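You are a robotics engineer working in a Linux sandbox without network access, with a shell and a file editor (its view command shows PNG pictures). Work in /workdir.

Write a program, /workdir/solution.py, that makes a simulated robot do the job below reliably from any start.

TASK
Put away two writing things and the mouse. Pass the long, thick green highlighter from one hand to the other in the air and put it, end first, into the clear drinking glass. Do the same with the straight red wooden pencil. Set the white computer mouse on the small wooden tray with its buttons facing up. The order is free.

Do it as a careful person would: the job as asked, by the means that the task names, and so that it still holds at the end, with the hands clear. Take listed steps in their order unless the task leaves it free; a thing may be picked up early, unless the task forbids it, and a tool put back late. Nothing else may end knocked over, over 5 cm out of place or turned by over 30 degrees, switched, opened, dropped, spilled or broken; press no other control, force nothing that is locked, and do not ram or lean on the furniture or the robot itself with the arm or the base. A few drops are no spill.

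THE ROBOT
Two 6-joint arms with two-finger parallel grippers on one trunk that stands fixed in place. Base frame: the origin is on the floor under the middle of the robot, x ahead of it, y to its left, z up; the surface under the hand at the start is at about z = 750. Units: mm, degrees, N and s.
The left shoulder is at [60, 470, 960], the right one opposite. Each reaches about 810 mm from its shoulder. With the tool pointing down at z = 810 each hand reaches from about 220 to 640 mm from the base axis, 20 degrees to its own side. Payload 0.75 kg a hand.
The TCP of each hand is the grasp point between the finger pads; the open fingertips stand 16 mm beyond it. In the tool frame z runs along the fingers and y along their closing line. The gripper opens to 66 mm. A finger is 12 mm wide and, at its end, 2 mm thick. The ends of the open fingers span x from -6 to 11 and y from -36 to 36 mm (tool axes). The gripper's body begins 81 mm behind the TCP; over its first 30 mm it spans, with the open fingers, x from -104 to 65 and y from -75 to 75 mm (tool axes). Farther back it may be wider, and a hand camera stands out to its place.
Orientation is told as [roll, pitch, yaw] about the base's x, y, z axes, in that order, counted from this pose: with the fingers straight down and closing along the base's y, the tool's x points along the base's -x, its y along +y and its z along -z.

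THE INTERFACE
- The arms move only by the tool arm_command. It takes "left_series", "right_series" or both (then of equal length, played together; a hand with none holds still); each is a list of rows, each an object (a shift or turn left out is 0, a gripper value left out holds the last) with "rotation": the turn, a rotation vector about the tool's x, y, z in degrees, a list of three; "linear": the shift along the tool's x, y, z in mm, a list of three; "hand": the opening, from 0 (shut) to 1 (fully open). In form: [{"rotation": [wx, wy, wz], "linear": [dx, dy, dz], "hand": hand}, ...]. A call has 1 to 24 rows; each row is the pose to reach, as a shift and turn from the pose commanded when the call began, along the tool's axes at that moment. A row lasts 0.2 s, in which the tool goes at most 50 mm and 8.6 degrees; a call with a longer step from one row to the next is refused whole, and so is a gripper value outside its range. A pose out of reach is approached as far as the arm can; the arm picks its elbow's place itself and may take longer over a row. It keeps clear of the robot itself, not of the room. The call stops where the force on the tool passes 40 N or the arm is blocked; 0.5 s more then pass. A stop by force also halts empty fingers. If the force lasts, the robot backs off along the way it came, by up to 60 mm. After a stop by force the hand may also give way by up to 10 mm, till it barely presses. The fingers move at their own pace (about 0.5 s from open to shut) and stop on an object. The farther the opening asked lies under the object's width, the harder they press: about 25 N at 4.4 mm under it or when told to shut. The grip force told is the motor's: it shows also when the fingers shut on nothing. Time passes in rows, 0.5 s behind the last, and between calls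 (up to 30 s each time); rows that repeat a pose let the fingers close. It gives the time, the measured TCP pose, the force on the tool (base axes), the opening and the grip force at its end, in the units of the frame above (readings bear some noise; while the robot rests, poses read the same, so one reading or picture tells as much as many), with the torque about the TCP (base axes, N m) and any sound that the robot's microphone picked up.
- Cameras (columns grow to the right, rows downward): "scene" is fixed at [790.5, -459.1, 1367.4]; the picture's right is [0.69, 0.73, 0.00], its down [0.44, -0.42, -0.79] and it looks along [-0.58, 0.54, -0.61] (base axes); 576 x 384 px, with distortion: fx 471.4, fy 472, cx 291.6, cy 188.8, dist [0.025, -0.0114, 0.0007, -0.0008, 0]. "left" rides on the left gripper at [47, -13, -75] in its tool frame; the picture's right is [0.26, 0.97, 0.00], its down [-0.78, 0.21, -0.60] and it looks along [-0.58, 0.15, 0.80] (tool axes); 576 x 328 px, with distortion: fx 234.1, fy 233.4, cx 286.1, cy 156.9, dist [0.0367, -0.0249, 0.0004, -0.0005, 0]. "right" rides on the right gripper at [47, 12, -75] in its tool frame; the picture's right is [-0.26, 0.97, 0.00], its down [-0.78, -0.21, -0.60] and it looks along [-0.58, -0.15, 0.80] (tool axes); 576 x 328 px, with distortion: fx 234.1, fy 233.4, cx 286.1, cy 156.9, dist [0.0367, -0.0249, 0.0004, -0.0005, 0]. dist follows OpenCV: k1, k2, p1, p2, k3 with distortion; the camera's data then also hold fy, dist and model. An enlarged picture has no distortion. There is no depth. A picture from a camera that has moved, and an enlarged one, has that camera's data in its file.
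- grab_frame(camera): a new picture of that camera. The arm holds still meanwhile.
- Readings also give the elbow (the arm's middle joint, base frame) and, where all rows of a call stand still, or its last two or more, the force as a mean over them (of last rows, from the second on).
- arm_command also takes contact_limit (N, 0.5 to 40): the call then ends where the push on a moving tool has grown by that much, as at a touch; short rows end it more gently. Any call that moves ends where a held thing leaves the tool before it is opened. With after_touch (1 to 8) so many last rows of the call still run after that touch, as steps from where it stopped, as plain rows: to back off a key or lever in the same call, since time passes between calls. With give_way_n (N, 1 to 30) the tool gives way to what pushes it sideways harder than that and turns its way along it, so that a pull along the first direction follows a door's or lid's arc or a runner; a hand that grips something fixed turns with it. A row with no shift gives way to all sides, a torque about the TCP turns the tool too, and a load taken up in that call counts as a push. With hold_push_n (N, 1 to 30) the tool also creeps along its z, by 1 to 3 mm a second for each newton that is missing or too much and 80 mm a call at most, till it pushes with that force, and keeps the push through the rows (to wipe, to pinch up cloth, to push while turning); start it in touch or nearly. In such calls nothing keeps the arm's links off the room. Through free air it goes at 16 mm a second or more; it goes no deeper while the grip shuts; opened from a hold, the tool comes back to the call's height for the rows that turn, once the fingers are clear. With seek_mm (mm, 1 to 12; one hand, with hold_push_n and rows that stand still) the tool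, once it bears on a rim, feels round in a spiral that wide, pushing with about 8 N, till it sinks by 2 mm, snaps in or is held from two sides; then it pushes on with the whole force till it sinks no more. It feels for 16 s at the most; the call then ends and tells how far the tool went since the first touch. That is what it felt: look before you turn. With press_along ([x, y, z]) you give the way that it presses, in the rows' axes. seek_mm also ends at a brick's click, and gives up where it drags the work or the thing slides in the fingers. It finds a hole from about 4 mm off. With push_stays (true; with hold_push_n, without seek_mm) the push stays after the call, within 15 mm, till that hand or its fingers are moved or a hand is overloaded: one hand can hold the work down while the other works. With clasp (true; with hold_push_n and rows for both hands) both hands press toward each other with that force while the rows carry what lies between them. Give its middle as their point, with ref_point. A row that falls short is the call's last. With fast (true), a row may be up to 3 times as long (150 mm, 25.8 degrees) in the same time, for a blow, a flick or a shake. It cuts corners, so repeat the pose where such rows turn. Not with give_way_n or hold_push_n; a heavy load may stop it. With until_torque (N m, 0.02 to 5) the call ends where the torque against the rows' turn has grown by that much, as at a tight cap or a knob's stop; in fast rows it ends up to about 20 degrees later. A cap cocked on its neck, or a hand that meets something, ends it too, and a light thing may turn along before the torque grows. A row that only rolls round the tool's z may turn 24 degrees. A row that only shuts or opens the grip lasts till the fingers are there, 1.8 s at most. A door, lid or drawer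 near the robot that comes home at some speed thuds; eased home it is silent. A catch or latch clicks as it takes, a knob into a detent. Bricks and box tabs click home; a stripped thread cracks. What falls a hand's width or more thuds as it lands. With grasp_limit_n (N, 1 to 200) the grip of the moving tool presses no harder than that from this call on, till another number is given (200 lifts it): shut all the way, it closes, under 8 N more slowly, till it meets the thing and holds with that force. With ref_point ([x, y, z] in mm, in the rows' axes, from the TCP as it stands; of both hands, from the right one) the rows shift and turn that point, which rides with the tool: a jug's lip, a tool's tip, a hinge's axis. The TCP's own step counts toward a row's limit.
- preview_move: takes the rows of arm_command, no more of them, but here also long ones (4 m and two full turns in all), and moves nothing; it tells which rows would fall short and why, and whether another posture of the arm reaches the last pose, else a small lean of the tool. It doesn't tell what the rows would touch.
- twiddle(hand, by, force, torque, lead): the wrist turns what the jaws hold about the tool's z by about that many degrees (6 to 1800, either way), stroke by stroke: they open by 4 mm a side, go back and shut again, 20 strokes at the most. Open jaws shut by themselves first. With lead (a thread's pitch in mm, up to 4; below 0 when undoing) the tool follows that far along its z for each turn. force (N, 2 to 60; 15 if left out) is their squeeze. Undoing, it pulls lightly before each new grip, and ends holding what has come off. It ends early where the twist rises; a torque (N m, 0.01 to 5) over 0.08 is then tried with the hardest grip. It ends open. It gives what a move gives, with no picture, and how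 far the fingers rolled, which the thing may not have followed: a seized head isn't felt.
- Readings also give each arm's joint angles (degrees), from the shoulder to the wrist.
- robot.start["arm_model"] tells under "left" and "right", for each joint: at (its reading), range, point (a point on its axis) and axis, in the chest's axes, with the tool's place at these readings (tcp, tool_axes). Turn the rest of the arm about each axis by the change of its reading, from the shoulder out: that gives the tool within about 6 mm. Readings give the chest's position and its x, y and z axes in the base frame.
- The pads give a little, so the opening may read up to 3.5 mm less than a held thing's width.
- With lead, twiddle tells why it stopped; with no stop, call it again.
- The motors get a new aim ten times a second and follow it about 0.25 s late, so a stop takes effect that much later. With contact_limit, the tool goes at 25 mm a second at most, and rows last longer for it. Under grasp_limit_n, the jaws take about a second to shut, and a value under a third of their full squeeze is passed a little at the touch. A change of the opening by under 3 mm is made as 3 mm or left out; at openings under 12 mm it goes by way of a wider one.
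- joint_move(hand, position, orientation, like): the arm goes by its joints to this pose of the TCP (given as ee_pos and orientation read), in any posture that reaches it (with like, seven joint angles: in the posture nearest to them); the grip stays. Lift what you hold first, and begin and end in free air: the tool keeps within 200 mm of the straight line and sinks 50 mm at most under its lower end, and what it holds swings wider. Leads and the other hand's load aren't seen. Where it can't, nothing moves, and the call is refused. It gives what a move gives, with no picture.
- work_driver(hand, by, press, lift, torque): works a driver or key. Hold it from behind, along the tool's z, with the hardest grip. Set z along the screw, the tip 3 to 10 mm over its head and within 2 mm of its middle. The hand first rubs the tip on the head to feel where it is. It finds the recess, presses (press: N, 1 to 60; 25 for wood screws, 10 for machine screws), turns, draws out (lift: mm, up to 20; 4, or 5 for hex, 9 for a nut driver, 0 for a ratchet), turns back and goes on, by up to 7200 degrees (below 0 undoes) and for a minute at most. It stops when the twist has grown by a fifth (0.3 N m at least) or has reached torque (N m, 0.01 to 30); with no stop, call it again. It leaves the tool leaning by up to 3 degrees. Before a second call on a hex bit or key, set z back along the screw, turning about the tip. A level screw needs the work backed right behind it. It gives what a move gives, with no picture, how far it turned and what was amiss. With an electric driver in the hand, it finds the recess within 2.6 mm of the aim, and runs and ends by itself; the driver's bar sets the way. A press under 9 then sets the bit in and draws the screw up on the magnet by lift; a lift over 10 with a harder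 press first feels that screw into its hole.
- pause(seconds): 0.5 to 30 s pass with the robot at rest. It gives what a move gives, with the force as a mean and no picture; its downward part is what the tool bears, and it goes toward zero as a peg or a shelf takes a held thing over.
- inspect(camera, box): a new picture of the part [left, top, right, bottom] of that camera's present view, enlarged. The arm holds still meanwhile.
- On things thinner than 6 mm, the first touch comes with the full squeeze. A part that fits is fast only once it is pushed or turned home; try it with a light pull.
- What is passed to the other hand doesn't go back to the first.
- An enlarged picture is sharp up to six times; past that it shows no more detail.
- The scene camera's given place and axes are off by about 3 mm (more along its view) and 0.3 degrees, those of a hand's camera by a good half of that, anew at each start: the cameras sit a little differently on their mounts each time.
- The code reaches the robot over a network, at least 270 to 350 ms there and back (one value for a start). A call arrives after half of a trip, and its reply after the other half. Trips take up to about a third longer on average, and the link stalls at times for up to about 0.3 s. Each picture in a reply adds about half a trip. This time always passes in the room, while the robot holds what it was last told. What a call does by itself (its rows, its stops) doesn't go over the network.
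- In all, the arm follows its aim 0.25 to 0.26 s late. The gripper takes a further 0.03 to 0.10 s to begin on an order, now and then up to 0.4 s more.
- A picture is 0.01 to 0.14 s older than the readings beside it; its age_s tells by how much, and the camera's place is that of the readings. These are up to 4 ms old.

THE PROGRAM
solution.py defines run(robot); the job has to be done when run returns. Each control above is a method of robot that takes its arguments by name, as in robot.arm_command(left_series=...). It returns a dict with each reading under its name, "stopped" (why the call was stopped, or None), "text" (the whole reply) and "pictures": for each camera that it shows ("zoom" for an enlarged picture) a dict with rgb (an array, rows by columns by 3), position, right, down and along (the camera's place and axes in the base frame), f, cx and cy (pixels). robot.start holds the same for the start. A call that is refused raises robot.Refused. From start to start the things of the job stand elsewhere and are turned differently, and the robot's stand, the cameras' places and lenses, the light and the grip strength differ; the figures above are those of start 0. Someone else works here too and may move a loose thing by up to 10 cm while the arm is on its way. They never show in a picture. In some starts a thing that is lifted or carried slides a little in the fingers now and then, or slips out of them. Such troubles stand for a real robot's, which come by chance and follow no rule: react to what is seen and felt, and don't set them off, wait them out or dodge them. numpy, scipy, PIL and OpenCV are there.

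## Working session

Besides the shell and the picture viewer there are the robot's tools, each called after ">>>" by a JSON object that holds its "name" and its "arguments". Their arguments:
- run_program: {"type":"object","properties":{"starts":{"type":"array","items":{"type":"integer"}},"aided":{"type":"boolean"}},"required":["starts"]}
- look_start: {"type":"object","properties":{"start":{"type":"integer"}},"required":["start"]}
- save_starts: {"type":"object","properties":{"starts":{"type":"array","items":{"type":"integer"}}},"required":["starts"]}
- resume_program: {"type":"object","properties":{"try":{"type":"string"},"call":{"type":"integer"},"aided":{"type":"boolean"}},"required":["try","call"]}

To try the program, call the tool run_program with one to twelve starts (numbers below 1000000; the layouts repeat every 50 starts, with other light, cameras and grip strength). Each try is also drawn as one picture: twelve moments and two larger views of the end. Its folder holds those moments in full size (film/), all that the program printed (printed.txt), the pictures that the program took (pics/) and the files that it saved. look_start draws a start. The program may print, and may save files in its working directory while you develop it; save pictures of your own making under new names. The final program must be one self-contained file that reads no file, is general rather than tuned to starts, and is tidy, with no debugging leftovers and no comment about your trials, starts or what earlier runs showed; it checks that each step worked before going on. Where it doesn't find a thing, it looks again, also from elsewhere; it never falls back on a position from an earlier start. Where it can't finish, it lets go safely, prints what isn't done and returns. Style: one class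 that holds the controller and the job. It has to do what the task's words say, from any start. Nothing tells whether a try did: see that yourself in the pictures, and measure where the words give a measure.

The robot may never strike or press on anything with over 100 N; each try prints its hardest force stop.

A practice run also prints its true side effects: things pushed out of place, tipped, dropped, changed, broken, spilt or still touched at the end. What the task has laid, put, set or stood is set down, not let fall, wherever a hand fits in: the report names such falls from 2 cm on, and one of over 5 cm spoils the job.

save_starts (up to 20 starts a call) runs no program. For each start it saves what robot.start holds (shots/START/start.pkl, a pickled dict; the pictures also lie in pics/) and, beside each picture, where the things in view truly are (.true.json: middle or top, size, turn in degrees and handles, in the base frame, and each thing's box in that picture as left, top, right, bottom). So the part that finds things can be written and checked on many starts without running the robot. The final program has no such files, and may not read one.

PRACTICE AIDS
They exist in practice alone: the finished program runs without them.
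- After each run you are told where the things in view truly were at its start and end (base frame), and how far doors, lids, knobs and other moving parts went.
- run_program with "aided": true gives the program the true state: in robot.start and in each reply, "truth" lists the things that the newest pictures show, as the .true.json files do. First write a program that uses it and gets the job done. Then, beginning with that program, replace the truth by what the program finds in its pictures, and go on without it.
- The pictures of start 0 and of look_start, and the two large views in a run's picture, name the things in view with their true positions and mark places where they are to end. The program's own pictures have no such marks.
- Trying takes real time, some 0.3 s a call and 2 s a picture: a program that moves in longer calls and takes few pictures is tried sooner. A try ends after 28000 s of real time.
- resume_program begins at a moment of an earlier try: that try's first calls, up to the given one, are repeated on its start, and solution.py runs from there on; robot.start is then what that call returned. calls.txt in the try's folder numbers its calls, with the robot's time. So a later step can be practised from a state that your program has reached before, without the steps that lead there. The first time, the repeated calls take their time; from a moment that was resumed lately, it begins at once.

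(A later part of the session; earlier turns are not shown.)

>>> {"name": "run_program", "arguments": {"starts": [425,351,378,427,152,201,220,218]}}

```text
start 425: the program ran to its end; ended at 483 s after 235 calls; force stops 0; side effects: none; picture: runs/035_start425/film.png
truly, at the start (base frame, mm): highlighter middle [444.0, 106.0, 758.0], turned -165.0 degrees; drinking glass middle [486.0, -135.0, 796.0], turned -51.0 degrees; pencil middle [344.0, 218.0, 754.0], turned -150.0 degrees; computer mouse middle [409.0, 0.0, 761.0], turned 45.0 degrees; wooden tray middle [335.0, -312.0, 756.0], turned 139.0 degrees; menu mouse button middle [395.0, 32.0, 761.0], slid to -0.0 (shut 0.0, open 1.0); scroll wheel middle [389.0, 20.0, 763.0], turned to -0.0 degrees (shut 0.0, open 360.0); main mouse button middle [376.0, 14.0, 761.0], slid to -0.0 (shut 0.0, open 1.0); patch lead plug middle [531.0, 207.0, 755.0], turned -11.0 degrees; cassette middle [565.0, 100.0, 756.0], turned -87.0 degrees; recorder stop key middle [605.0, 226.0, 806.0], slid to -0.0 (shut 0.0, open 3.0); recorder forward key middle [605.0, 253.0, 806.0], slid to -0.0 (shut 0.0, open 3.0); recorder rewind key middle [605.0, 280.0, 806.0], slid to -0.0 (shut 0.0, open 3.0); recorder play key middle [605.0, 307.0, 806.0], slid to -0.0 (shut 0.0, open 3.0); patch lead middle [543.0, 329.0, 753.0]; recorder record key middle [605.0, 334.0, 806.0], slid to -0.0 (shut 0.0, open 3.0)
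truly, at the end (base frame, mm): highlighter middle [501.0, -135.0, 819.0], turned 1.0 degrees; drinking glass middle [486.0, -135.0, 796.0], turned -51.0 degrees; pencil middle [467.0, -151.0, 833.0], turned -117.0 degrees; computer mouse middle [336.0, -312.0, 768.0], turned 50.0 degrees; wooden tray middle [335.0, -312.0, 756.0], turned 139.0 degrees; menu mouse button middle [319.0, -280.0, 769.0], slid to -0.0 (shut 0.0, open 1.0); main mouse button middle [302.0, -301.0, 769.0], slid to -0.0 (shut 0.0, open 1.0); sponge middle [590.0, -300.0, 766.0]; rechargeable battery middle [700.0, -90.0, 757.0], turned -90.0 degrees; rechargeable battery middle [700.0, -60.0, 757.0], turned -90.0 degrees; rechargeable battery middle [700.0, -30.0, 757.0], turned -90.0 degrees; cassette middle [565.0, 100.0, 756.0], turned -87.0 degrees; rechargeable battery middle [700.0, 0.0, 757.0], turned -90.0 degrees; right spring contact middle [785.0, -174.0, 776.0], slid to -0.0 (shut 0.0, open 3.0); left spring contact middle [785.0, -126.0, 776.0], slid to -0.0 (shut 0.0, open 3.0); usb stick middle [571.0, 533.0, 754.0], turned -70.0 degrees
truly, parts that move: menu mouse button slides from 0 (shut) to 1 (open) mm: -0 at the start, -0 to -0 on the way, -0 at the end; scroll wheel turns from 0 (shut) to 360 (open) degrees: -0 at the start, -0 to -0 on the way, -0 at the end; main mouse button slides from 0 (shut) to 1 (open) mm: -0 at the start, -0 to -0 on the way, -0 at the end; recorder stop key slides from 0 (shut) to 3 (open) mm: -0 at the start, -0 to -0 on the way, -0 at the end; recorder forward key slides from 0 (shut) to 3 (open) mm: -0 at the start, -0 to -0 on the way, -0 at the end; recorder rewind key slides from 0 (shut) to 3 (open) mm: -0 at the start, -0 to -0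 on the way, -0 at the end; recorder play key slides from 0 (shut) to 3 (open) mm: -0 at the start, -0 to -0 on the way, -0 at the end; recorder record key slides from 0 (shut) to 3 (open) mm: -0 at the start, -0 to -0 on the way, -0 at the end
All three things are put away.

start 351: the program ran to its end; ended at 767 s after 385 calls; force stops 0; side effects: none; picture: runs/035_start351/film.png
truly, at the start (base frame, mm): highlighter middle [346.0, 266.0, 758.0], turned 4.0 degrees; drinking glass middle [393.0, -76.0, 796.0], turned 66.0 degrees; pencil middle [377.0, 142.0, 754.0], turned -174.0 degrees; computer mouse middle [386.0, 39.0, 761.0], turned -112.0 degrees; wooden tray middle [368.0, -214.0, 756.0], turned 155.0 degrees; main mouse button middle [421.0, 39.0, 761.0], slid to -0.0 (shut 0.0, open 1.0); menu mouse button middle [411.0, 14.0, 761.0], slid to -0.0 (shut 0.0, open 1.0); cassette middle [565.0, 200.0, 756.0], turned -87.0 degrees; patch lead plug middle [531.0, 307.0, 755.0], turned -11.0 degrees; recorder stop key middle [605.0, 326.0, 806.0], slid to -0.0 (shut 0.0, open 3.0); recorder forward key middle [605.0, 353.0, 806.0], slid to -0.0 (shut 0.0, open 3.0); recorder rewind key middle [605.0, 380.0, 806.0], slid to -0.0 (shut 0.0, open 3.0); recorder play key middle [605.0, 407.0, 806.0], slid to -0.0 (shut 0.0, open 3.0); sponge middle [590.0, -200.0, 766.0]
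truly, at the end (base frame, mm): highlighter middle [387.0, -62.0, 819.0], turned 120.0 degrees; drinking glass middle [393.0, -76.0, 796.0], turned 66.0 degrees; pencil middle [398.0, -101.0, 833.0], turned -55.0 degrees; computer mouse middle [376.0, -187.0, 768.0], turned 73.0 degrees; wooden tray middle [375.0, -190.0, 756.0], turned 163.0 degrees; main mouse button middle [340.0, -190.0, 770.0], slid to -0.0 (shut 0.0, open 1.0); scroll wheel middle [349.0, -179.0, 772.0], turned to 0.0 degrees (shut 0.0, open 360.0); menu mouse button middle [348.0, -164.0, 769.0], slid to -0.0 (shut 0.0, open 1.0); patch lead middle [543.0, 429.0, 753.0]; recorder record key middle [605.0, 434.0, 806.0], slid to -0.0 (shut 0.0, open 3.0); recorder play key middle [605.0, 407.0, 806.0], slid to -0.0 (shut 0.0, open 3.0); patch lead plug middle [547.0, 548.0, 755.0], turned -171.0 degrees; recorder rewind key middle [605.0, 380.0, 806.0], slid to -0.0 (shut 0.0, open 3.0); recorder forward key middle [605.0, 353.0, 806.0], slid to -0.0 (shut 0.0, open 3.0); patch lead plug middle [531.0, 307.0, 755.0], turned -11.0 degrees; recorder stop key middle [605.0, 326.0, 806.0], slid to -0.0 (shut 0.0, open 3.0)
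truly, parts that move: main mouse button slides from 0 (shut) to 1 (open) mm: -0 at the start, -0 to -0 on the way, -0 at the end; menu mouse button slides from 0 (shut) to 1 (open) mm: -0 at the start, -0 to -0 on the way, -0 at the end; recorder stop key slides from 0 (shut) to 3 (open) mm: -0 at the start, -0 to -0 on the way, -0 at the end; recorder forward key slides from 0 (shut) to 3 (open) mm: -0 at the start, -0 to -0 on the way, -0 at the end; recorder rewind key slides from 0 (shut) to 3 (open) mm: -0 at the start, -0 to -0 on the way, -0 at the end; recorder play key slides from 0 (shut) to 3 (open) mm: -0 at the start, -0 to -0 on the way, -0 at the end; recorder record key slides from 0 (shut) to 3 (open) mm: -0 at the start, -0 to -0 on the way, -0 at the end; recorder lid turns from 0 (shut) to 95 (open) degrees: -0 at the start, -0 to -0 on the way, -0 at the end
the mouse has left the right hand
the mouse is not seen at the tray
the mouse has left the right hand
the mouse is not seen at the tray
the pencil is not where it was expected
All three things are put away.

start 378: the program ran to its end; ended at 678 s after 335 calls; force stops 0; side effects: none; picture: runs/035_start378/film.png
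truly, at the start (base frame, mm): highlighter middle [435.0, 89.0, 758.0], turned -124.0 degrees; drinking glass middle [486.0, -246.0, 796.0], turned 92.0 degrees; pencil middle [300.0, 252.0, 754.0], turned -52.0 degrees; computer mouse middle [351.0, -67.0, 761.0], turned -28.0 degrees; wooden tray middle [308.0, -215.0, 756.0], turned 29.0 degrees; main mouse button middle [354.0, -32.0, 761.0], slid to -0.0 (shut 0.0, open 1.0); scroll wheel middle [364.0, -42.0, 763.0], turned to -0.0 degrees (shut 0.0, open 360.0); menu mouse button middle [378.0, -44.0, 761.0], slid to -0.0 (shut 0.0, open 1.0); cassette middle [565.0, 150.0, 756.0], turned -87.0 degrees; patch lead plug middle [531.0, 257.0, 755.0], turned -11.0 degrees; recorder stop key middle [605.0, 276.0, 806.0], slid to -0.0 (shut 0.0, open 3.0); recorder forward key middle [605.0, 303.0, 806.0], slid to -0.0 (shut 0.0, open 3.0); recorder rewind key middle [605.0, 330.0, 806.0], slid to -0.0 (shut 0.0, open 3.0); recorder play key middle [605.0, 357.0, 806.0], slid to -0.0 (shut 0.0, open 3.0); microphone plug middle [676.0, 175.0, 756.0], turned -90.0 degrees; patch lead middle [543.0, 379.0, 753.0]
truly, at the end (base frame, mm): highlighter middle [492.0, -259.0, 819.0], turned -67.0 degrees; drinking glass middle [486.0, -246.0, 796.0], turned 92.0 degrees; pencil middle [471.0, -224.0, 833.0], turned 98.0 degrees; computer mouse middle [307.0, -217.0, 767.0], turned -61.0 degrees; wooden tray middle [308.0, -216.0, 756.0], turned 29.0 degrees; scroll wheel middle [332.0, -203.0, 769.0], turned to -0.0 degrees (shut 0.0, open 360.0); menu mouse button middle [342.0, -213.0, 766.0], slid to -0.0 (shut 0.0, open 1.0); main mouse button middle [329.0, -190.0, 766.0], slid to -0.0 (shut 0.0, open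 1.0); patch lead plug middle [547.0, 498.0, 755.0], turned -171.0 degrees; recorder record key middle [605.0, 384.0, 806.0], slid to -0.0 (shut 0.0, open 3.0); patch lead middle [543.0, 379.0, 753.0]; recorder play key middle [605.0, 357.0, 806.0], slid to -0.0 (shut 0.0, open 3.0); recorder rewind key middle [605.0, 330.0, 806.0], slid to -0.0 (shut 0.0, open 3.0); usb stick middle [571.0, 583.0, 754.0], turned -70.0 degrees; recorder forward key middle [605.0, 303.0, 806.0], slid to -0.0 (shut 0.0, open 3.0)
truly, parts that move: main mouse button slides from 0 (shut) to 1 (open) mm: -0 at the start, -0 to -0 on the way, -0 at the end; scroll wheel turns from 0 (shut) to 360 (open) degrees: -0 at the start, -0 to -0 on the way, -0 at the end; menu mouse button slides from 0 (shut) to 1 (open) mm: -0 at the start, -0 to -0 on the way, -0 at the end; recorder stop key slides from 0 (shut) to 3 (open) mm: -0 at the start, -0 to -0 on the way, -0 at the end; recorder forward key slides from 0 (shut) to 3 (open) mm: -0 at the start, -0 to -0 on the way, -0 at the end; recorder rewind key slides from 0 (shut) to 3 (open) mm: -0 at the start, -0 to -0 on the way, -0 at the end; recorder play key slides from 0 (shut) to 3 (open) mm: -0 at the start, -0 to -0 on the way, -0 at the end; recorder record key slides from 0 (shut) to 3 (open) mm: -0 at the start, -0 to -0 on the way, -0 at the end
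the pencil is nowhere to be seen
All three things are put away.

start 427: the program ran to its end; ended at 561 s after 296 calls; force stops 0; side effects: none; picture: runs/035_start427/film.png
truly, at the start (base frame, mm): highlighter middle [487.0, 197.0, 758.0], turned -87.0 degrees; drinking glass middle [526.0, -110.0, 796.0], turned -1.0 degrees; pencil middle [377.0, 292.0, 754.0], turned 40.0 degrees; computer mouse middle [377.0, 78.0, 761.0], turned -107.0 degrees; wooden tray middle [373.0, -119.0, 756.0], turned -131.0 degrees; main mouse button middle [412.0, 81.0, 761.0], slid to -0.0 (shut 0.0, open 1.0); scroll wheel middle [404.0, 70.0, 763.0], turned to -0.0 degrees (shut 0.0, open 360.0); menu mouse button middle [404.0, 55.0, 761.0], slid to -0.0 (shut 0.0, open 1.0); patch lead plug middle [581.0, 307.0, 755.0], turned -11.0 degrees; cassette middle [615.0, 200.0, 756.0], turned -87.0 degrees; recorder stop key middle [655.0, 326.0, 806.0], slid to -0.0 (shut 0.0, open 3.0); recorder forward key middle [655.0, 353.0, 806.0], slid to -0.0 (shut 0.0, open 3.0); recorder rewind key middle [655.0, 380.0, 806.0], slid to -0.0 (shut 0.0, open 3.0); recorder play key middle [655.0, 407.0, 806.0], slid to -0.0 (shut 0.0, open 3.0); patch lead middle [593.0, 429.0, 753.0]; recorder record key middle [655.0, 434.0, 806.0], slid to -0.0 (shut 0.0, open 3.0)
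truly, at the end (base frame, mm): highlighter middle [513.0, -103.0, 819.0], turned 155.0 degrees; drinking glass middle [526.0, -110.0, 796.0], turned -1.0 degrees; pencil middle [541.0, -130.0, 832.0], turned 151.0 degrees; computer mouse middle [372.0, -119.0, 768.0], turned 139.0 degrees; wooden tray middle [372.0, -120.0, 756.0], turned -131.0 degrees; patch lead middle [593.0, 429.0, 753.0]; main mouse button middle [361.0, -153.0, 769.0], slid to -0.0 (shut 0.0, open 1.0); patch lead plug middle [597.0, 548.0, 755.0], turned -171.0 degrees
truly, parts that move: main mouse button slides from 0 (shut) to 1 (open) mm: -0 at the start, -0 to -0 on the way, -0 at the end; scroll wheel turns from 0 (shut) to 360 (open) degrees: -0 at the start, -0 to -0 on the way, -0 at the end; menu mouse button slides from 0 (shut) to 1 (open) mm: -0 at the start, -0 to -0 on the way, -0 at the end; recorder stop key slides from 0 (shut) to 3 (open) mm: -0 at the start, -0 to -0 on the way, -0 at the end; recorder forward key slides from 0 (shut) to 3 (open) mm: -0 at the start, -0 to -0 on the way, -0 at the end; recorder rewind key slides from 0 (shut) to 3 (open) mm: -0 at the start, -0 to -0 on the way, -0 at the end; recorder play key slides from 0 (shut) to 3 (open) mm: -0 at the start, -0 to -0 on the way, -0 at the end; recorder record key slides from 0 (shut) to 3 (open) mm: -0 at the start, -0 to -0 on the way, -0 at the end
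the glass is not where it was expected
All three things are put away.

start 152: the program ran to its end; ended at 525 s after 276 calls; force stops 0; side effects: none; picture: runs/035_start152/film.png
truly, at the start (base frame, mm): highlighter middle [402.0, 285.0, 758.0], turned 62.0 degrees; drinking glass middle [498.0, -43.0, 796.0], turned 159.0 degrees; pencil middle [331.0, 182.0, 754.0], turned -4.0 degrees; computer mouse middle [455.0, 87.0, 761.0], turned 85.0 degrees; wooden tray middle [341.0, -195.0, 756.0], turned -131.0 degrees; menu mouse button middle [424.0, 103.0, 761.0], slid to -0.0 (shut 0.0, open 1.0); main mouse button middle [421.0, 77.0, 761.0], slid to -0.0 (shut 0.0, open 1.0); cassette middle [565.0, 200.0, 756.0], turned -87.0 degrees; patch lead plug middle [531.0, 307.0, 755.0], turned -11.0 degrees
truly, at the end (base frame, mm): highlighter middle [512.0, -47.0, 819.0], turned -20.0 degrees; drinking glass middle [498.0, -43.0, 796.0], turned 159.0 degrees; pencil middle [474.0, -35.0, 832.0], turned 141.0 degrees; computer mouse middle [341.0, -196.0, 768.0], turned 139.0 degrees; wooden tray middle [340.0, -196.0, 756.0], turned -131.0 degrees; main mouse button middle [329.0, -230.0, 769.0], slid to -0.0 (shut 0.0, open 1.0); scroll wheel middle [322.0, -218.0, 771.0], turned to -0.0 degrees (shut 0.0, open 360.0); menu mouse button middle [309.0, -213.0, 769.0], slid to -0.0 (shut 0.0, open 1.0)
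truly, parts that move: menu mouse button slides from 0 (shut) to 1 (open) mm: -0 at the start, -0 to -0 on the way, -0 at the end; main mouse button slides from 0 (shut) to 1 (open) mm: -0 at the start, -0 to -0 on the way, -0 at the end; recorder stop key slides from 0 (shut) to 3 (open) mm: -0 at the start, -0 to -0 on the way, -0 at the end; recorder forward key slides from 0 (shut) to 3 (open) mm: -0 at the start, -0 to -0 on the way, -0 at the end; recorder rewind key slides from 0 (shut) to 3 (open) mm: -0 at the start, -0 to -0 on the way, -0 at the end; recorder play key slides from 0 (shut) to 3 (open) mm: -0 at the start, -0 to -0 on the way, -0 at the end; recorder record key slides from 0 (shut) to 3 (open) mm: -0 at the start, -0 to -0 on the way, -0 at the end; recorder lid turns from 0 (shut) to 95 (open) degrees: -0 at the start, -0 to -0 on the way, -0 at the end
the highlighter is not where it was expected
All three things are put away.

start 201: the program ran to its end; ended at 509 s after 264 calls; force stops 0; side effects: none; picture: runs/035_start201/film.png
truly, at the start (base frame, mm): highlighter middle [346.0, 266.0, 758.0], turned 4.0 degrees; drinking glass middle [393.0, -76.0, 796.0], turned 66.0 degrees; pencil middle [377.0, 142.0, 754.0], turned -174.0 degrees; computer mouse middle [386.0, 39.0, 761.0], turned -112.0 degrees; wooden tray middle [368.0, -214.0, 756.0], turned 155.0 degrees; menu mouse button middle [411.0, 14.0, 761.0], slid to -0.0 (shut 0.0, open 1.0); scroll wheel middle [412.0, 29.0, 763.0], turned to -0.0 degrees (shut 0.0, open 360.0); main mouse button middle [421.0, 39.0, 761.0], slid to -0.0 (shut 0.0, open 1.0); cassette middle [565.0, 200.0, 756.0], turned -87.0 degrees; patch lead plug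 middle [531.0, 307.0, 755.0], turned -11.0 degrees; recorder stop key middle [605.0, 326.0, 806.0], slid to -0.0 (shut 0.0, open 3.0); recorder forward key middle [605.0, 353.0, 806.0], slid to -0.0 (shut 0.0, open 3.0); recorder rewind key middle [605.0, 380.0, 806.0], slid to -0.0 (shut 0.0, open 3.0); sponge middle [590.0, -200.0, 766.0]; recorder play key middle [605.0, 407.0, 806.0], slid to -0.0 (shut 0.0, open 3.0); patch lead middle [543.0, 429.0, 753.0]
truly, at the end (base frame, mm): highlighter middle [393.0, -68.0, 816.0], turned 92.0 degrees; drinking glass middle [393.0, -76.0, 796.0], turned 66.0 degrees; pencil middle [407.0, -97.0, 832.0], turned 97.0 degrees; computer mouse middle [370.0, -212.0, 768.0], turned 64.0 degrees; wooden tray middle [369.0, -213.0, 756.0], turned 155.0 degrees; main mouse button middle [335.0, -210.0, 769.0], slid to -0.0 (shut 0.0, open 1.0); scroll wheel middle [345.0, -200.0, 771.0], turned to -0.0 degrees (shut 0.0, open 360.0); menu mouse button middle [346.0, -186.0, 769.0], slid to -0.0 (shut 0.0, open 1.0); patch lead plug middle [531.0, 307.0, 755.0], turned -11.0 degrees
truly, parts that move: menu mouse button slides from 0 (shut) to 1 (open) mm: -0 at the start, -0 to -0 on the way, -0 at the end; scroll wheel turns from 0 (shut) to 360 (open) degrees: -0 at the start, -0 to -0 on the way, -0 at the end; main mouse button slides from 0 (shut) to 1 (open) mm: -0 at the start, -0 to -0 on the way, -0 at the end; recorder stop key slides from 0 (shut) to 3 (open) mm: -0 at the start, -0 to -0 on the way, -0 at the end; recorder forward key slides from 0 (shut) to 3 (open) mm: -0 at the start, -0 to -0 on the way, -0 at the end; recorder rewind key slides from 0 (shut) to 3 (open) mm: -0 at the start, -0 to -0 on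 the way, -0 at the end; recorder play key slides from 0 (shut) to 3 (open) mm: -0 at the start, -0 to -0 on the way, -0 at the end; recorder record key slides from 0 (shut) to 3 (open) mm: -0 at the start, -0 to -0 on the way, -0 at the end
All three things are put away.

start 220: the program ran to its end; ended at 545 s after 298 calls; force stops 0; side effects: none; picture: runs/035_start220/film.png
truly, at the start (base frame, mm): highlighter middle [447.0, 237.0, 758.0], turned -27.0 degrees; drinking glass middle [471.0, -56.0, 796.0], turned 110.0 degrees; pencil middle [277.0, 283.0, 754.0], turned 104.0 degrees; computer mouse middle [361.0, -5.0, 761.0], turned 0.0 degrees; wooden tray middle [394.0, -281.0, 756.0], turned -160.0 degrees; main mouse button middle [347.0, 28.0, 761.0], slid to -0.0 (shut 0.0, open 1.0); scroll wheel middle [361.0, 23.0, 763.0], turned to -0.0 degrees (shut 0.0, open 360.0); menu mouse button middle [374.0, 28.0, 761.0], slid to -0.0 (shut 0.0, open 1.0); patch lead plug middle [531.0, 257.0, 755.0], turned -11.0 degrees; cassette middle [565.0, 150.0, 756.0], turned -87.0 degrees; recorder stop key middle [605.0, 276.0, 806.0], slid to -0.0 (shut 0.0, open 3.0); recorder forward key middle [605.0, 303.0, 806.0], slid to -0.0 (shut 0.0, open 3.0); recorder rewind key middle [605.0, 330.0, 806.0], slid to -0.0 (shut 0.0, open 3.0); recorder play key middle [605.0, 357.0, 806.0], slid to -0.0 (shut 0.0, open 3.0); patch lead middle [543.0, 379.0, 753.0]; recorder record key middle [605.0, 384.0, 806.0], slid to -0.0 (shut 0.0, open 3.0)
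truly, at the end (base frame, mm): highlighter middle [455.0, -60.0, 820.0], turned -177.0 degrees; drinking glass middle [471.0, -56.0, 796.0], turned 110.0 degrees; pencil middle [449.0, -46.0, 832.0], turned 172.0 degrees; computer mouse middle [394.0, -282.0, 768.0], turned -71.0 degrees; wooden tray middle [394.0, -282.0, 756.0], turned -160.0 degrees; main mouse button middle [421.0, -258.0, 769.0], slid to -0.0 (shut 0.0, open 1.0); menu mouse button middle [429.0, -284.0, 769.0], slid to -0.0 (shut 0.0, open 1.0); sponge middle [590.0, -250.0, 766.0]; rechargeable battery middle [700.0, -40.0, 757.0], turned -90.0 degrees; rechargeable battery middle [700.0, -10.0, 757.0], turned -90.0 degrees; cassette middle [565.0, 150.0, 756.0], turned -87.0 degrees; rechargeable battery middle [700.0, 20.0, 757.0], turned -90.0 degrees; rechargeable battery middle [700.0, 50.0, 757.0], turned -90.0 degrees
truly, parts that move: main mouse button slides from 0 (shut) to 1 (open) mm: -0 at the start, -0 to -0 on the way, -0 at the end; scroll wheel turns from 0 (shut) to 360 (open) degrees: -0 at the start, -0 to -0 on the way, -0 at the end; menu mouse button slides from 0 (shut) to 1 (open) mm: -0 at the start, -0 to -0 on the way, -0 at the end; recorder stop key slides from 0 (shut) to 3 (open) mm: -0 at the start, -0 to -0 on the way, -0 at the end; recorder forward key slides from 0 (shut) to 3 (open) mm: -0 at the start, -0 to -0 on the way, -0 at the end; recorder rewind key slides from 0 (shut) to 3 (open) mm: -0 at the start, -0 to -0 on the way, -0 at the end; recorder play key slides from 0 (shut) to 3 (open) mm: -0 at the start, -0 to -0 on the way, -0 at the end; recorder record key slides from 0 (shut) to 3 (open) mm: -0 at the start, -0 to -0 on the way, -0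 at the end
the pencil lies otherwise in the fingers than was thought
the pencil can't be passed the way it is held
the pencil lies otherwise in the fingers than was thought
All three things are put away.

start 218: the program ran to its end; ended at 487 s after 245 calls; force stops 0; side effects: none; picture: runs/035_start218/film.png
truly, at the start (base frame, mm): highlighter middle [471.0, 235.0, 758.0], turned 74.0 degrees; drinking glass middle [413.0, -153.0, 796.0], turned -5.0 degrees; pencil middle [309.0, 104.0, 754.0], turned -141.0 degrees; computer mouse middle [314.0, -151.0, 761.0], turned 167.0 degrees; wooden tray middle [360.0, -276.0, 756.0], turned -11.0 degrees; cassette middle [565.0, 150.0, 756.0], turned -87.0 degrees; menu mouse button middle [294.0, -180.0, 761.0], slid to -0.0 (shut 0.0, open 1.0); main mouse button middle [320.0, -186.0, 761.0], slid to -0.0 (shut 0.0, open 1.0); patch lead plug middle [531.0, 257.0, 755.0], turned -11.0 degrees; recorder stop key middle [605.0, 276.0, 806.0], slid to -0.0 (shut 0.0, open 3.0); recorder forward key middle [605.0, 303.0, 806.0], slid to -0.0 (shut 0.0, open 3.0); recorder rewind key middle [605.0, 330.0, 806.0], slid to -0.0 (shut 0.0, open 3.0); recorder play key middle [605.0, 357.0, 806.0], slid to -0.0 (shut 0.0, open 3.0); microphone plug middle [676.0, 175.0, 756.0], turned -90.0 degrees; patch lead middle [543.0, 379.0, 753.0]
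truly, at the end (base frame, mm): highlighter middle [400.0, -146.0, 819.0], turned 149.0 degrees; drinking glass middle [413.0, -153.0, 796.0], turned -5.0 degrees; pencil middle [428.0, -174.0, 833.0], turned -76.0 degrees; computer mouse middle [359.0, -277.0, 768.0], turned -101.0 degrees; wooden tray middle [359.0, -277.0, 756.0], turned -11.0 degrees; menu mouse button middle [389.0, -297.0, 769.0], slid to -0.0 (shut 0.0, open 1.0); scroll wheel middle [387.0, -283.0, 771.0], turned to -0.0 degrees (shut 0.0, open 360.0); main mouse button middle [394.0, -271.0, 769.0], slid to -0.0 (shut 0.0, open 1.0); patch lead plug middle [547.0, 498.0, 755.0], turned -171.0 degrees; patch lead middle [543.0, 379.0, 753.0]; recorder record key middle [605.0, 384.0, 806.0], slid to -0.0 (shut 0.0, open 3.0); recorder play key middle [605.0, 357.0, 806.0], slid to -0.0 (shut 0.0, open 3.0); recorder rewind key middle [605.0, 330.0, 806.0], slid to -0.0 (shut 0.0, open 3.0); usb stick middle [571.0, 583.0, 754.0], turned -70.0 degrees; recorder forward key middle [605.0, 303.0, 806.0], slid to -0.0 (shut 0.0, open 3.0)
truly, parts that move: menu mouse button slides from 0 (shut) to 1 (open) mm: -0 at the start, -0 to -0 on the way, -0 at the end; main mouse button slides from 0 (shut) to 1 (open) mm: -0 at the start, -0 to -0 on the way, -0 at the end; recorder stop key slides from 0 (shut) to 3 (open) mm: -0 at the start, -0 to -0 on the way, -0 at the end; recorder forward key slides from 0 (shut) to 3 (open) mm: -0 at the start, -0 to -0 on the way, -0 at the end; recorder rewind key slides from 0 (shut) to 3 (open) mm: -0 at the start, -0 to -0 on the way, -0 at the end; recorder play key slides from 0 (shut) to 3 (open) mm: -0 at the start, -0 to -0 on the way, -0 at the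 end; recorder record key slides from 0 (shut) to 3 (open) mm: -0 at the start, -0 to -0 on the way, -0 at the end; scroll wheel turns from 0 (shut) to 360 (open) degrees: -0 at the start, -0 to -0 on the way, -0 at the end
the highlighter is not where it was expected
All three things are put away.
```

```bash
cd /workdir; python dev/s.py 035 2>&1 | cut -c1-220 | head -120
```

```text
== 035_start152
[79 160s] DONE set_aside ['mouse'] cpu 0
[132 254s]   !! verify [] the highlighter is not where it was expected
[139 263s]   adopt highlighter scene True  [344.  286.  758.5] sup 0.99 (array([341.4, 282.4, 758.5]), [0.39, 0.92, -0.0])
[231 433s] slid penc [ 1.1 -0.1 -3.2] 3 deg
== 035_start201
[74 152s] DONE set_aside ['mouse'] cpu 0
[203 390s] slide left [358.2 138.6 763.3] miss [ 1.  -1.1  4.4] [ 0.3 -0.1 -0.1] q [49 36 97 -3 47 53] w 22.9 F [2.4, -6.8, 16.1] cpu 0.0
== 035_start218
[89 177s]   !! verify [] the highlighter is not where it was expected
[96 188s]   adopt highlighter scene True  [416.  306.  758.5] sup 0.99 (array([414.1, 296.5, 758.5]), [0.19, 0.98, 0.0])
[192 377s] slid penc [0.2 0.  0.1] -6 deg
== 035_start220
[175 296s] slide right [445.5 -60.1 872.2] miss [-4.1  0.8  0.5] [-0.5 -0.3  0.4] q [  39   50   52   24   79 -117] w 15.6 F [-20.3, -17.2, 6.7] cpu 0.0
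[202 341s]   !! verify [] the pencil lies otherwise in the fingers than was thought
[209 373s] DONE set_aside ['pencil'] cpu 1
[209 373s]   !! hand_over ['pencil'] the pencil can't be passed the way it is held
[232 417s]   !! verify [] the pencil lies otherwise in the fingers than was thought
[292 531s]   adopt highlighter scene False HOME [476.1 -58.4 818.8] sup 0.00
[293 531s]   adopt highlighter scene False HOME [476.1 -58.4 818.8] sup 0.00
== 035_start351
[69 152s] DONE set_aside ['mouse'] cpu 1
[94 205s] STOP stopped in row 14 (right hand): the held thing left the tool; the commanded pose is now the measured one
[94 205s]   !! send ['right'] the mouse has left the right hand
[96 210s] slide right [ 360.8 -208.   858.9] miss [4.7 0.9 8.8] [-1.  -0.7  0.1] q [ 41  17 106  -2  56  65] w 11.9 F [-0.8, -0.8, -10.3] cpu 0.0
[99 216s]   adopt mouse scene False HOME [ 370.4 -214.5  759. ] sup 0.00
[100 216s]   adopt mouse scene False HOME [ 370.3 -214.5  759. ] sup 0.00
[103 223s]   adopt mouse right False HOME [ 371.  -214.6  759. ] sup 0.00
[105 227s]   adopt mouse right False HOME [ 372.1 -214.7  759. ] sup 0.00
[108 235s]   adopt mouse right False HOME [ 371.5 -215.1  759. ] sup 0.00
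[114 250s]   adopt mouse left False HOME [ 371.5 -215.2  759. ] sup 0.00
[116 254s]   adopt mouse left False HOME [ 371.  -214.7  759. ] sup 0.00
[119 261s]   adopt mouse left False HOME [ 370.8 -215.   759. ] sup 0.00
[121 269s]   !! check_home ['mouse', 'scene'] the mouse is not seen at the tray
[128 269s]   adopt mouse scene True  [ 336. -200.  758.] sup 1.00 (array([ 333.1, -206. ,  759.4]), [-0.93, 0.34, 0.13])
[141 302s] STOP stopped in row 8 (right hand): the held thing left the tool; the commanded pose is now the measured one
[141 302s]   !! send ['right'] the mouse has left the right hand
[143 307s] slide right [ 332.3 -202.7  868. ] miss [2.5 4.1 7.6] [ 1.1  0.1 -0.2] q [  46   13  109   -2   56 -111] w 11.9 F [-1.1, -1.4, -9.3] cpu 0.0
[147 317s]   adopt mouse scene False HOME [ 370.7 -214.6  759. ] sup 0.00
[148 317s]   adopt mouse scene False HOME [ 371.9 -206.   759. ] sup 0.00
[151 324s]   adopt mouse right False HOME [ 372.2 -205.7  759. ] sup 0.00
[153 329s]   adopt mouse right False HOME [ 373.  -205.7  759. ] sup 0.00
[162 352s]   adopt mouse left False HOME [ 373.8 -205.6  759. ] sup 0.00
[164 356s]   adopt mouse left False HOME [ 373.1 -206.   759. ] sup 0.00
[167 364s]   adopt mouse left False HOME [ 373.  -206.3  759. ] sup 0.00
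[169 372s]   !! check_home ['mouse', 'scene'] the mouse is not seen at the tray
[174 372s]   adopt mouse scene True  [ 342. -192.  758.] sup 1.00 (array([ 343.6, -201.9,  758.1]), [-0.95, 0.28, 0.12])
[186 396s]   see right sur 28 mous 0.92[-0.8 -0.9 -3.8] tray 0.45 REJ
[208 424s] slide right [ 380.9 -196.6  767.2] miss [3.7 3.7 6. ] [-0.9 -0.6  0. ] q [ 39  30 107   8  38  52] w 55.1 F [-12.7, -11.5, 11.9] cpu 0.0
[275 553s] slid high [-2.9  0.1  4. ] 3 deg
[306 606s]   !! verify [] the pencil is not where it was expected
[312 614s]   adopt pencil scene True  [410.  76. 754.] sup 0.96 (array([415. ,  76.1, 754. ]), [-0.99, -0.14, -0.0])
== 035_start378
[126 302s]   !! find ['pencil'] the pencil is nowhere to be seen
[329 665s]   adopt pencil left False HOME [ 515.  -244.   835.3] sup 0.00
== 035_start425
[60 137s] slide right [414.9   0.5 765. ] miss [-0.4 -0.2  4.1] [-0.2  0.1  0. ] q [ 50  65  40   7  77 -86] w 65.2 F [-6.9, -8.4, 13.1] cpu 0.0
[168 342s] slide left [361.5 234.2 763.5] miss [ 2.2 -1.5  4.5] [-0.4  0.2  0.1] q [  39   28  113   -1   38 -115] w 22.5 F [-13.1, 11.9, 15.3] cpu 0.0
[231 470s]   adopt pencil scene False HOME [ 515.1 -130.7  835.3] sup 0.00
[232 470s]   adopt pencil scene False HOME [ 515.1 -130.7  835.3] sup 0.00
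== 035_start427
[68 148s] DONE set_aside ['mouse'] cpu 0
[258 486s]   !! verify [] the glass is not where it was expected
```

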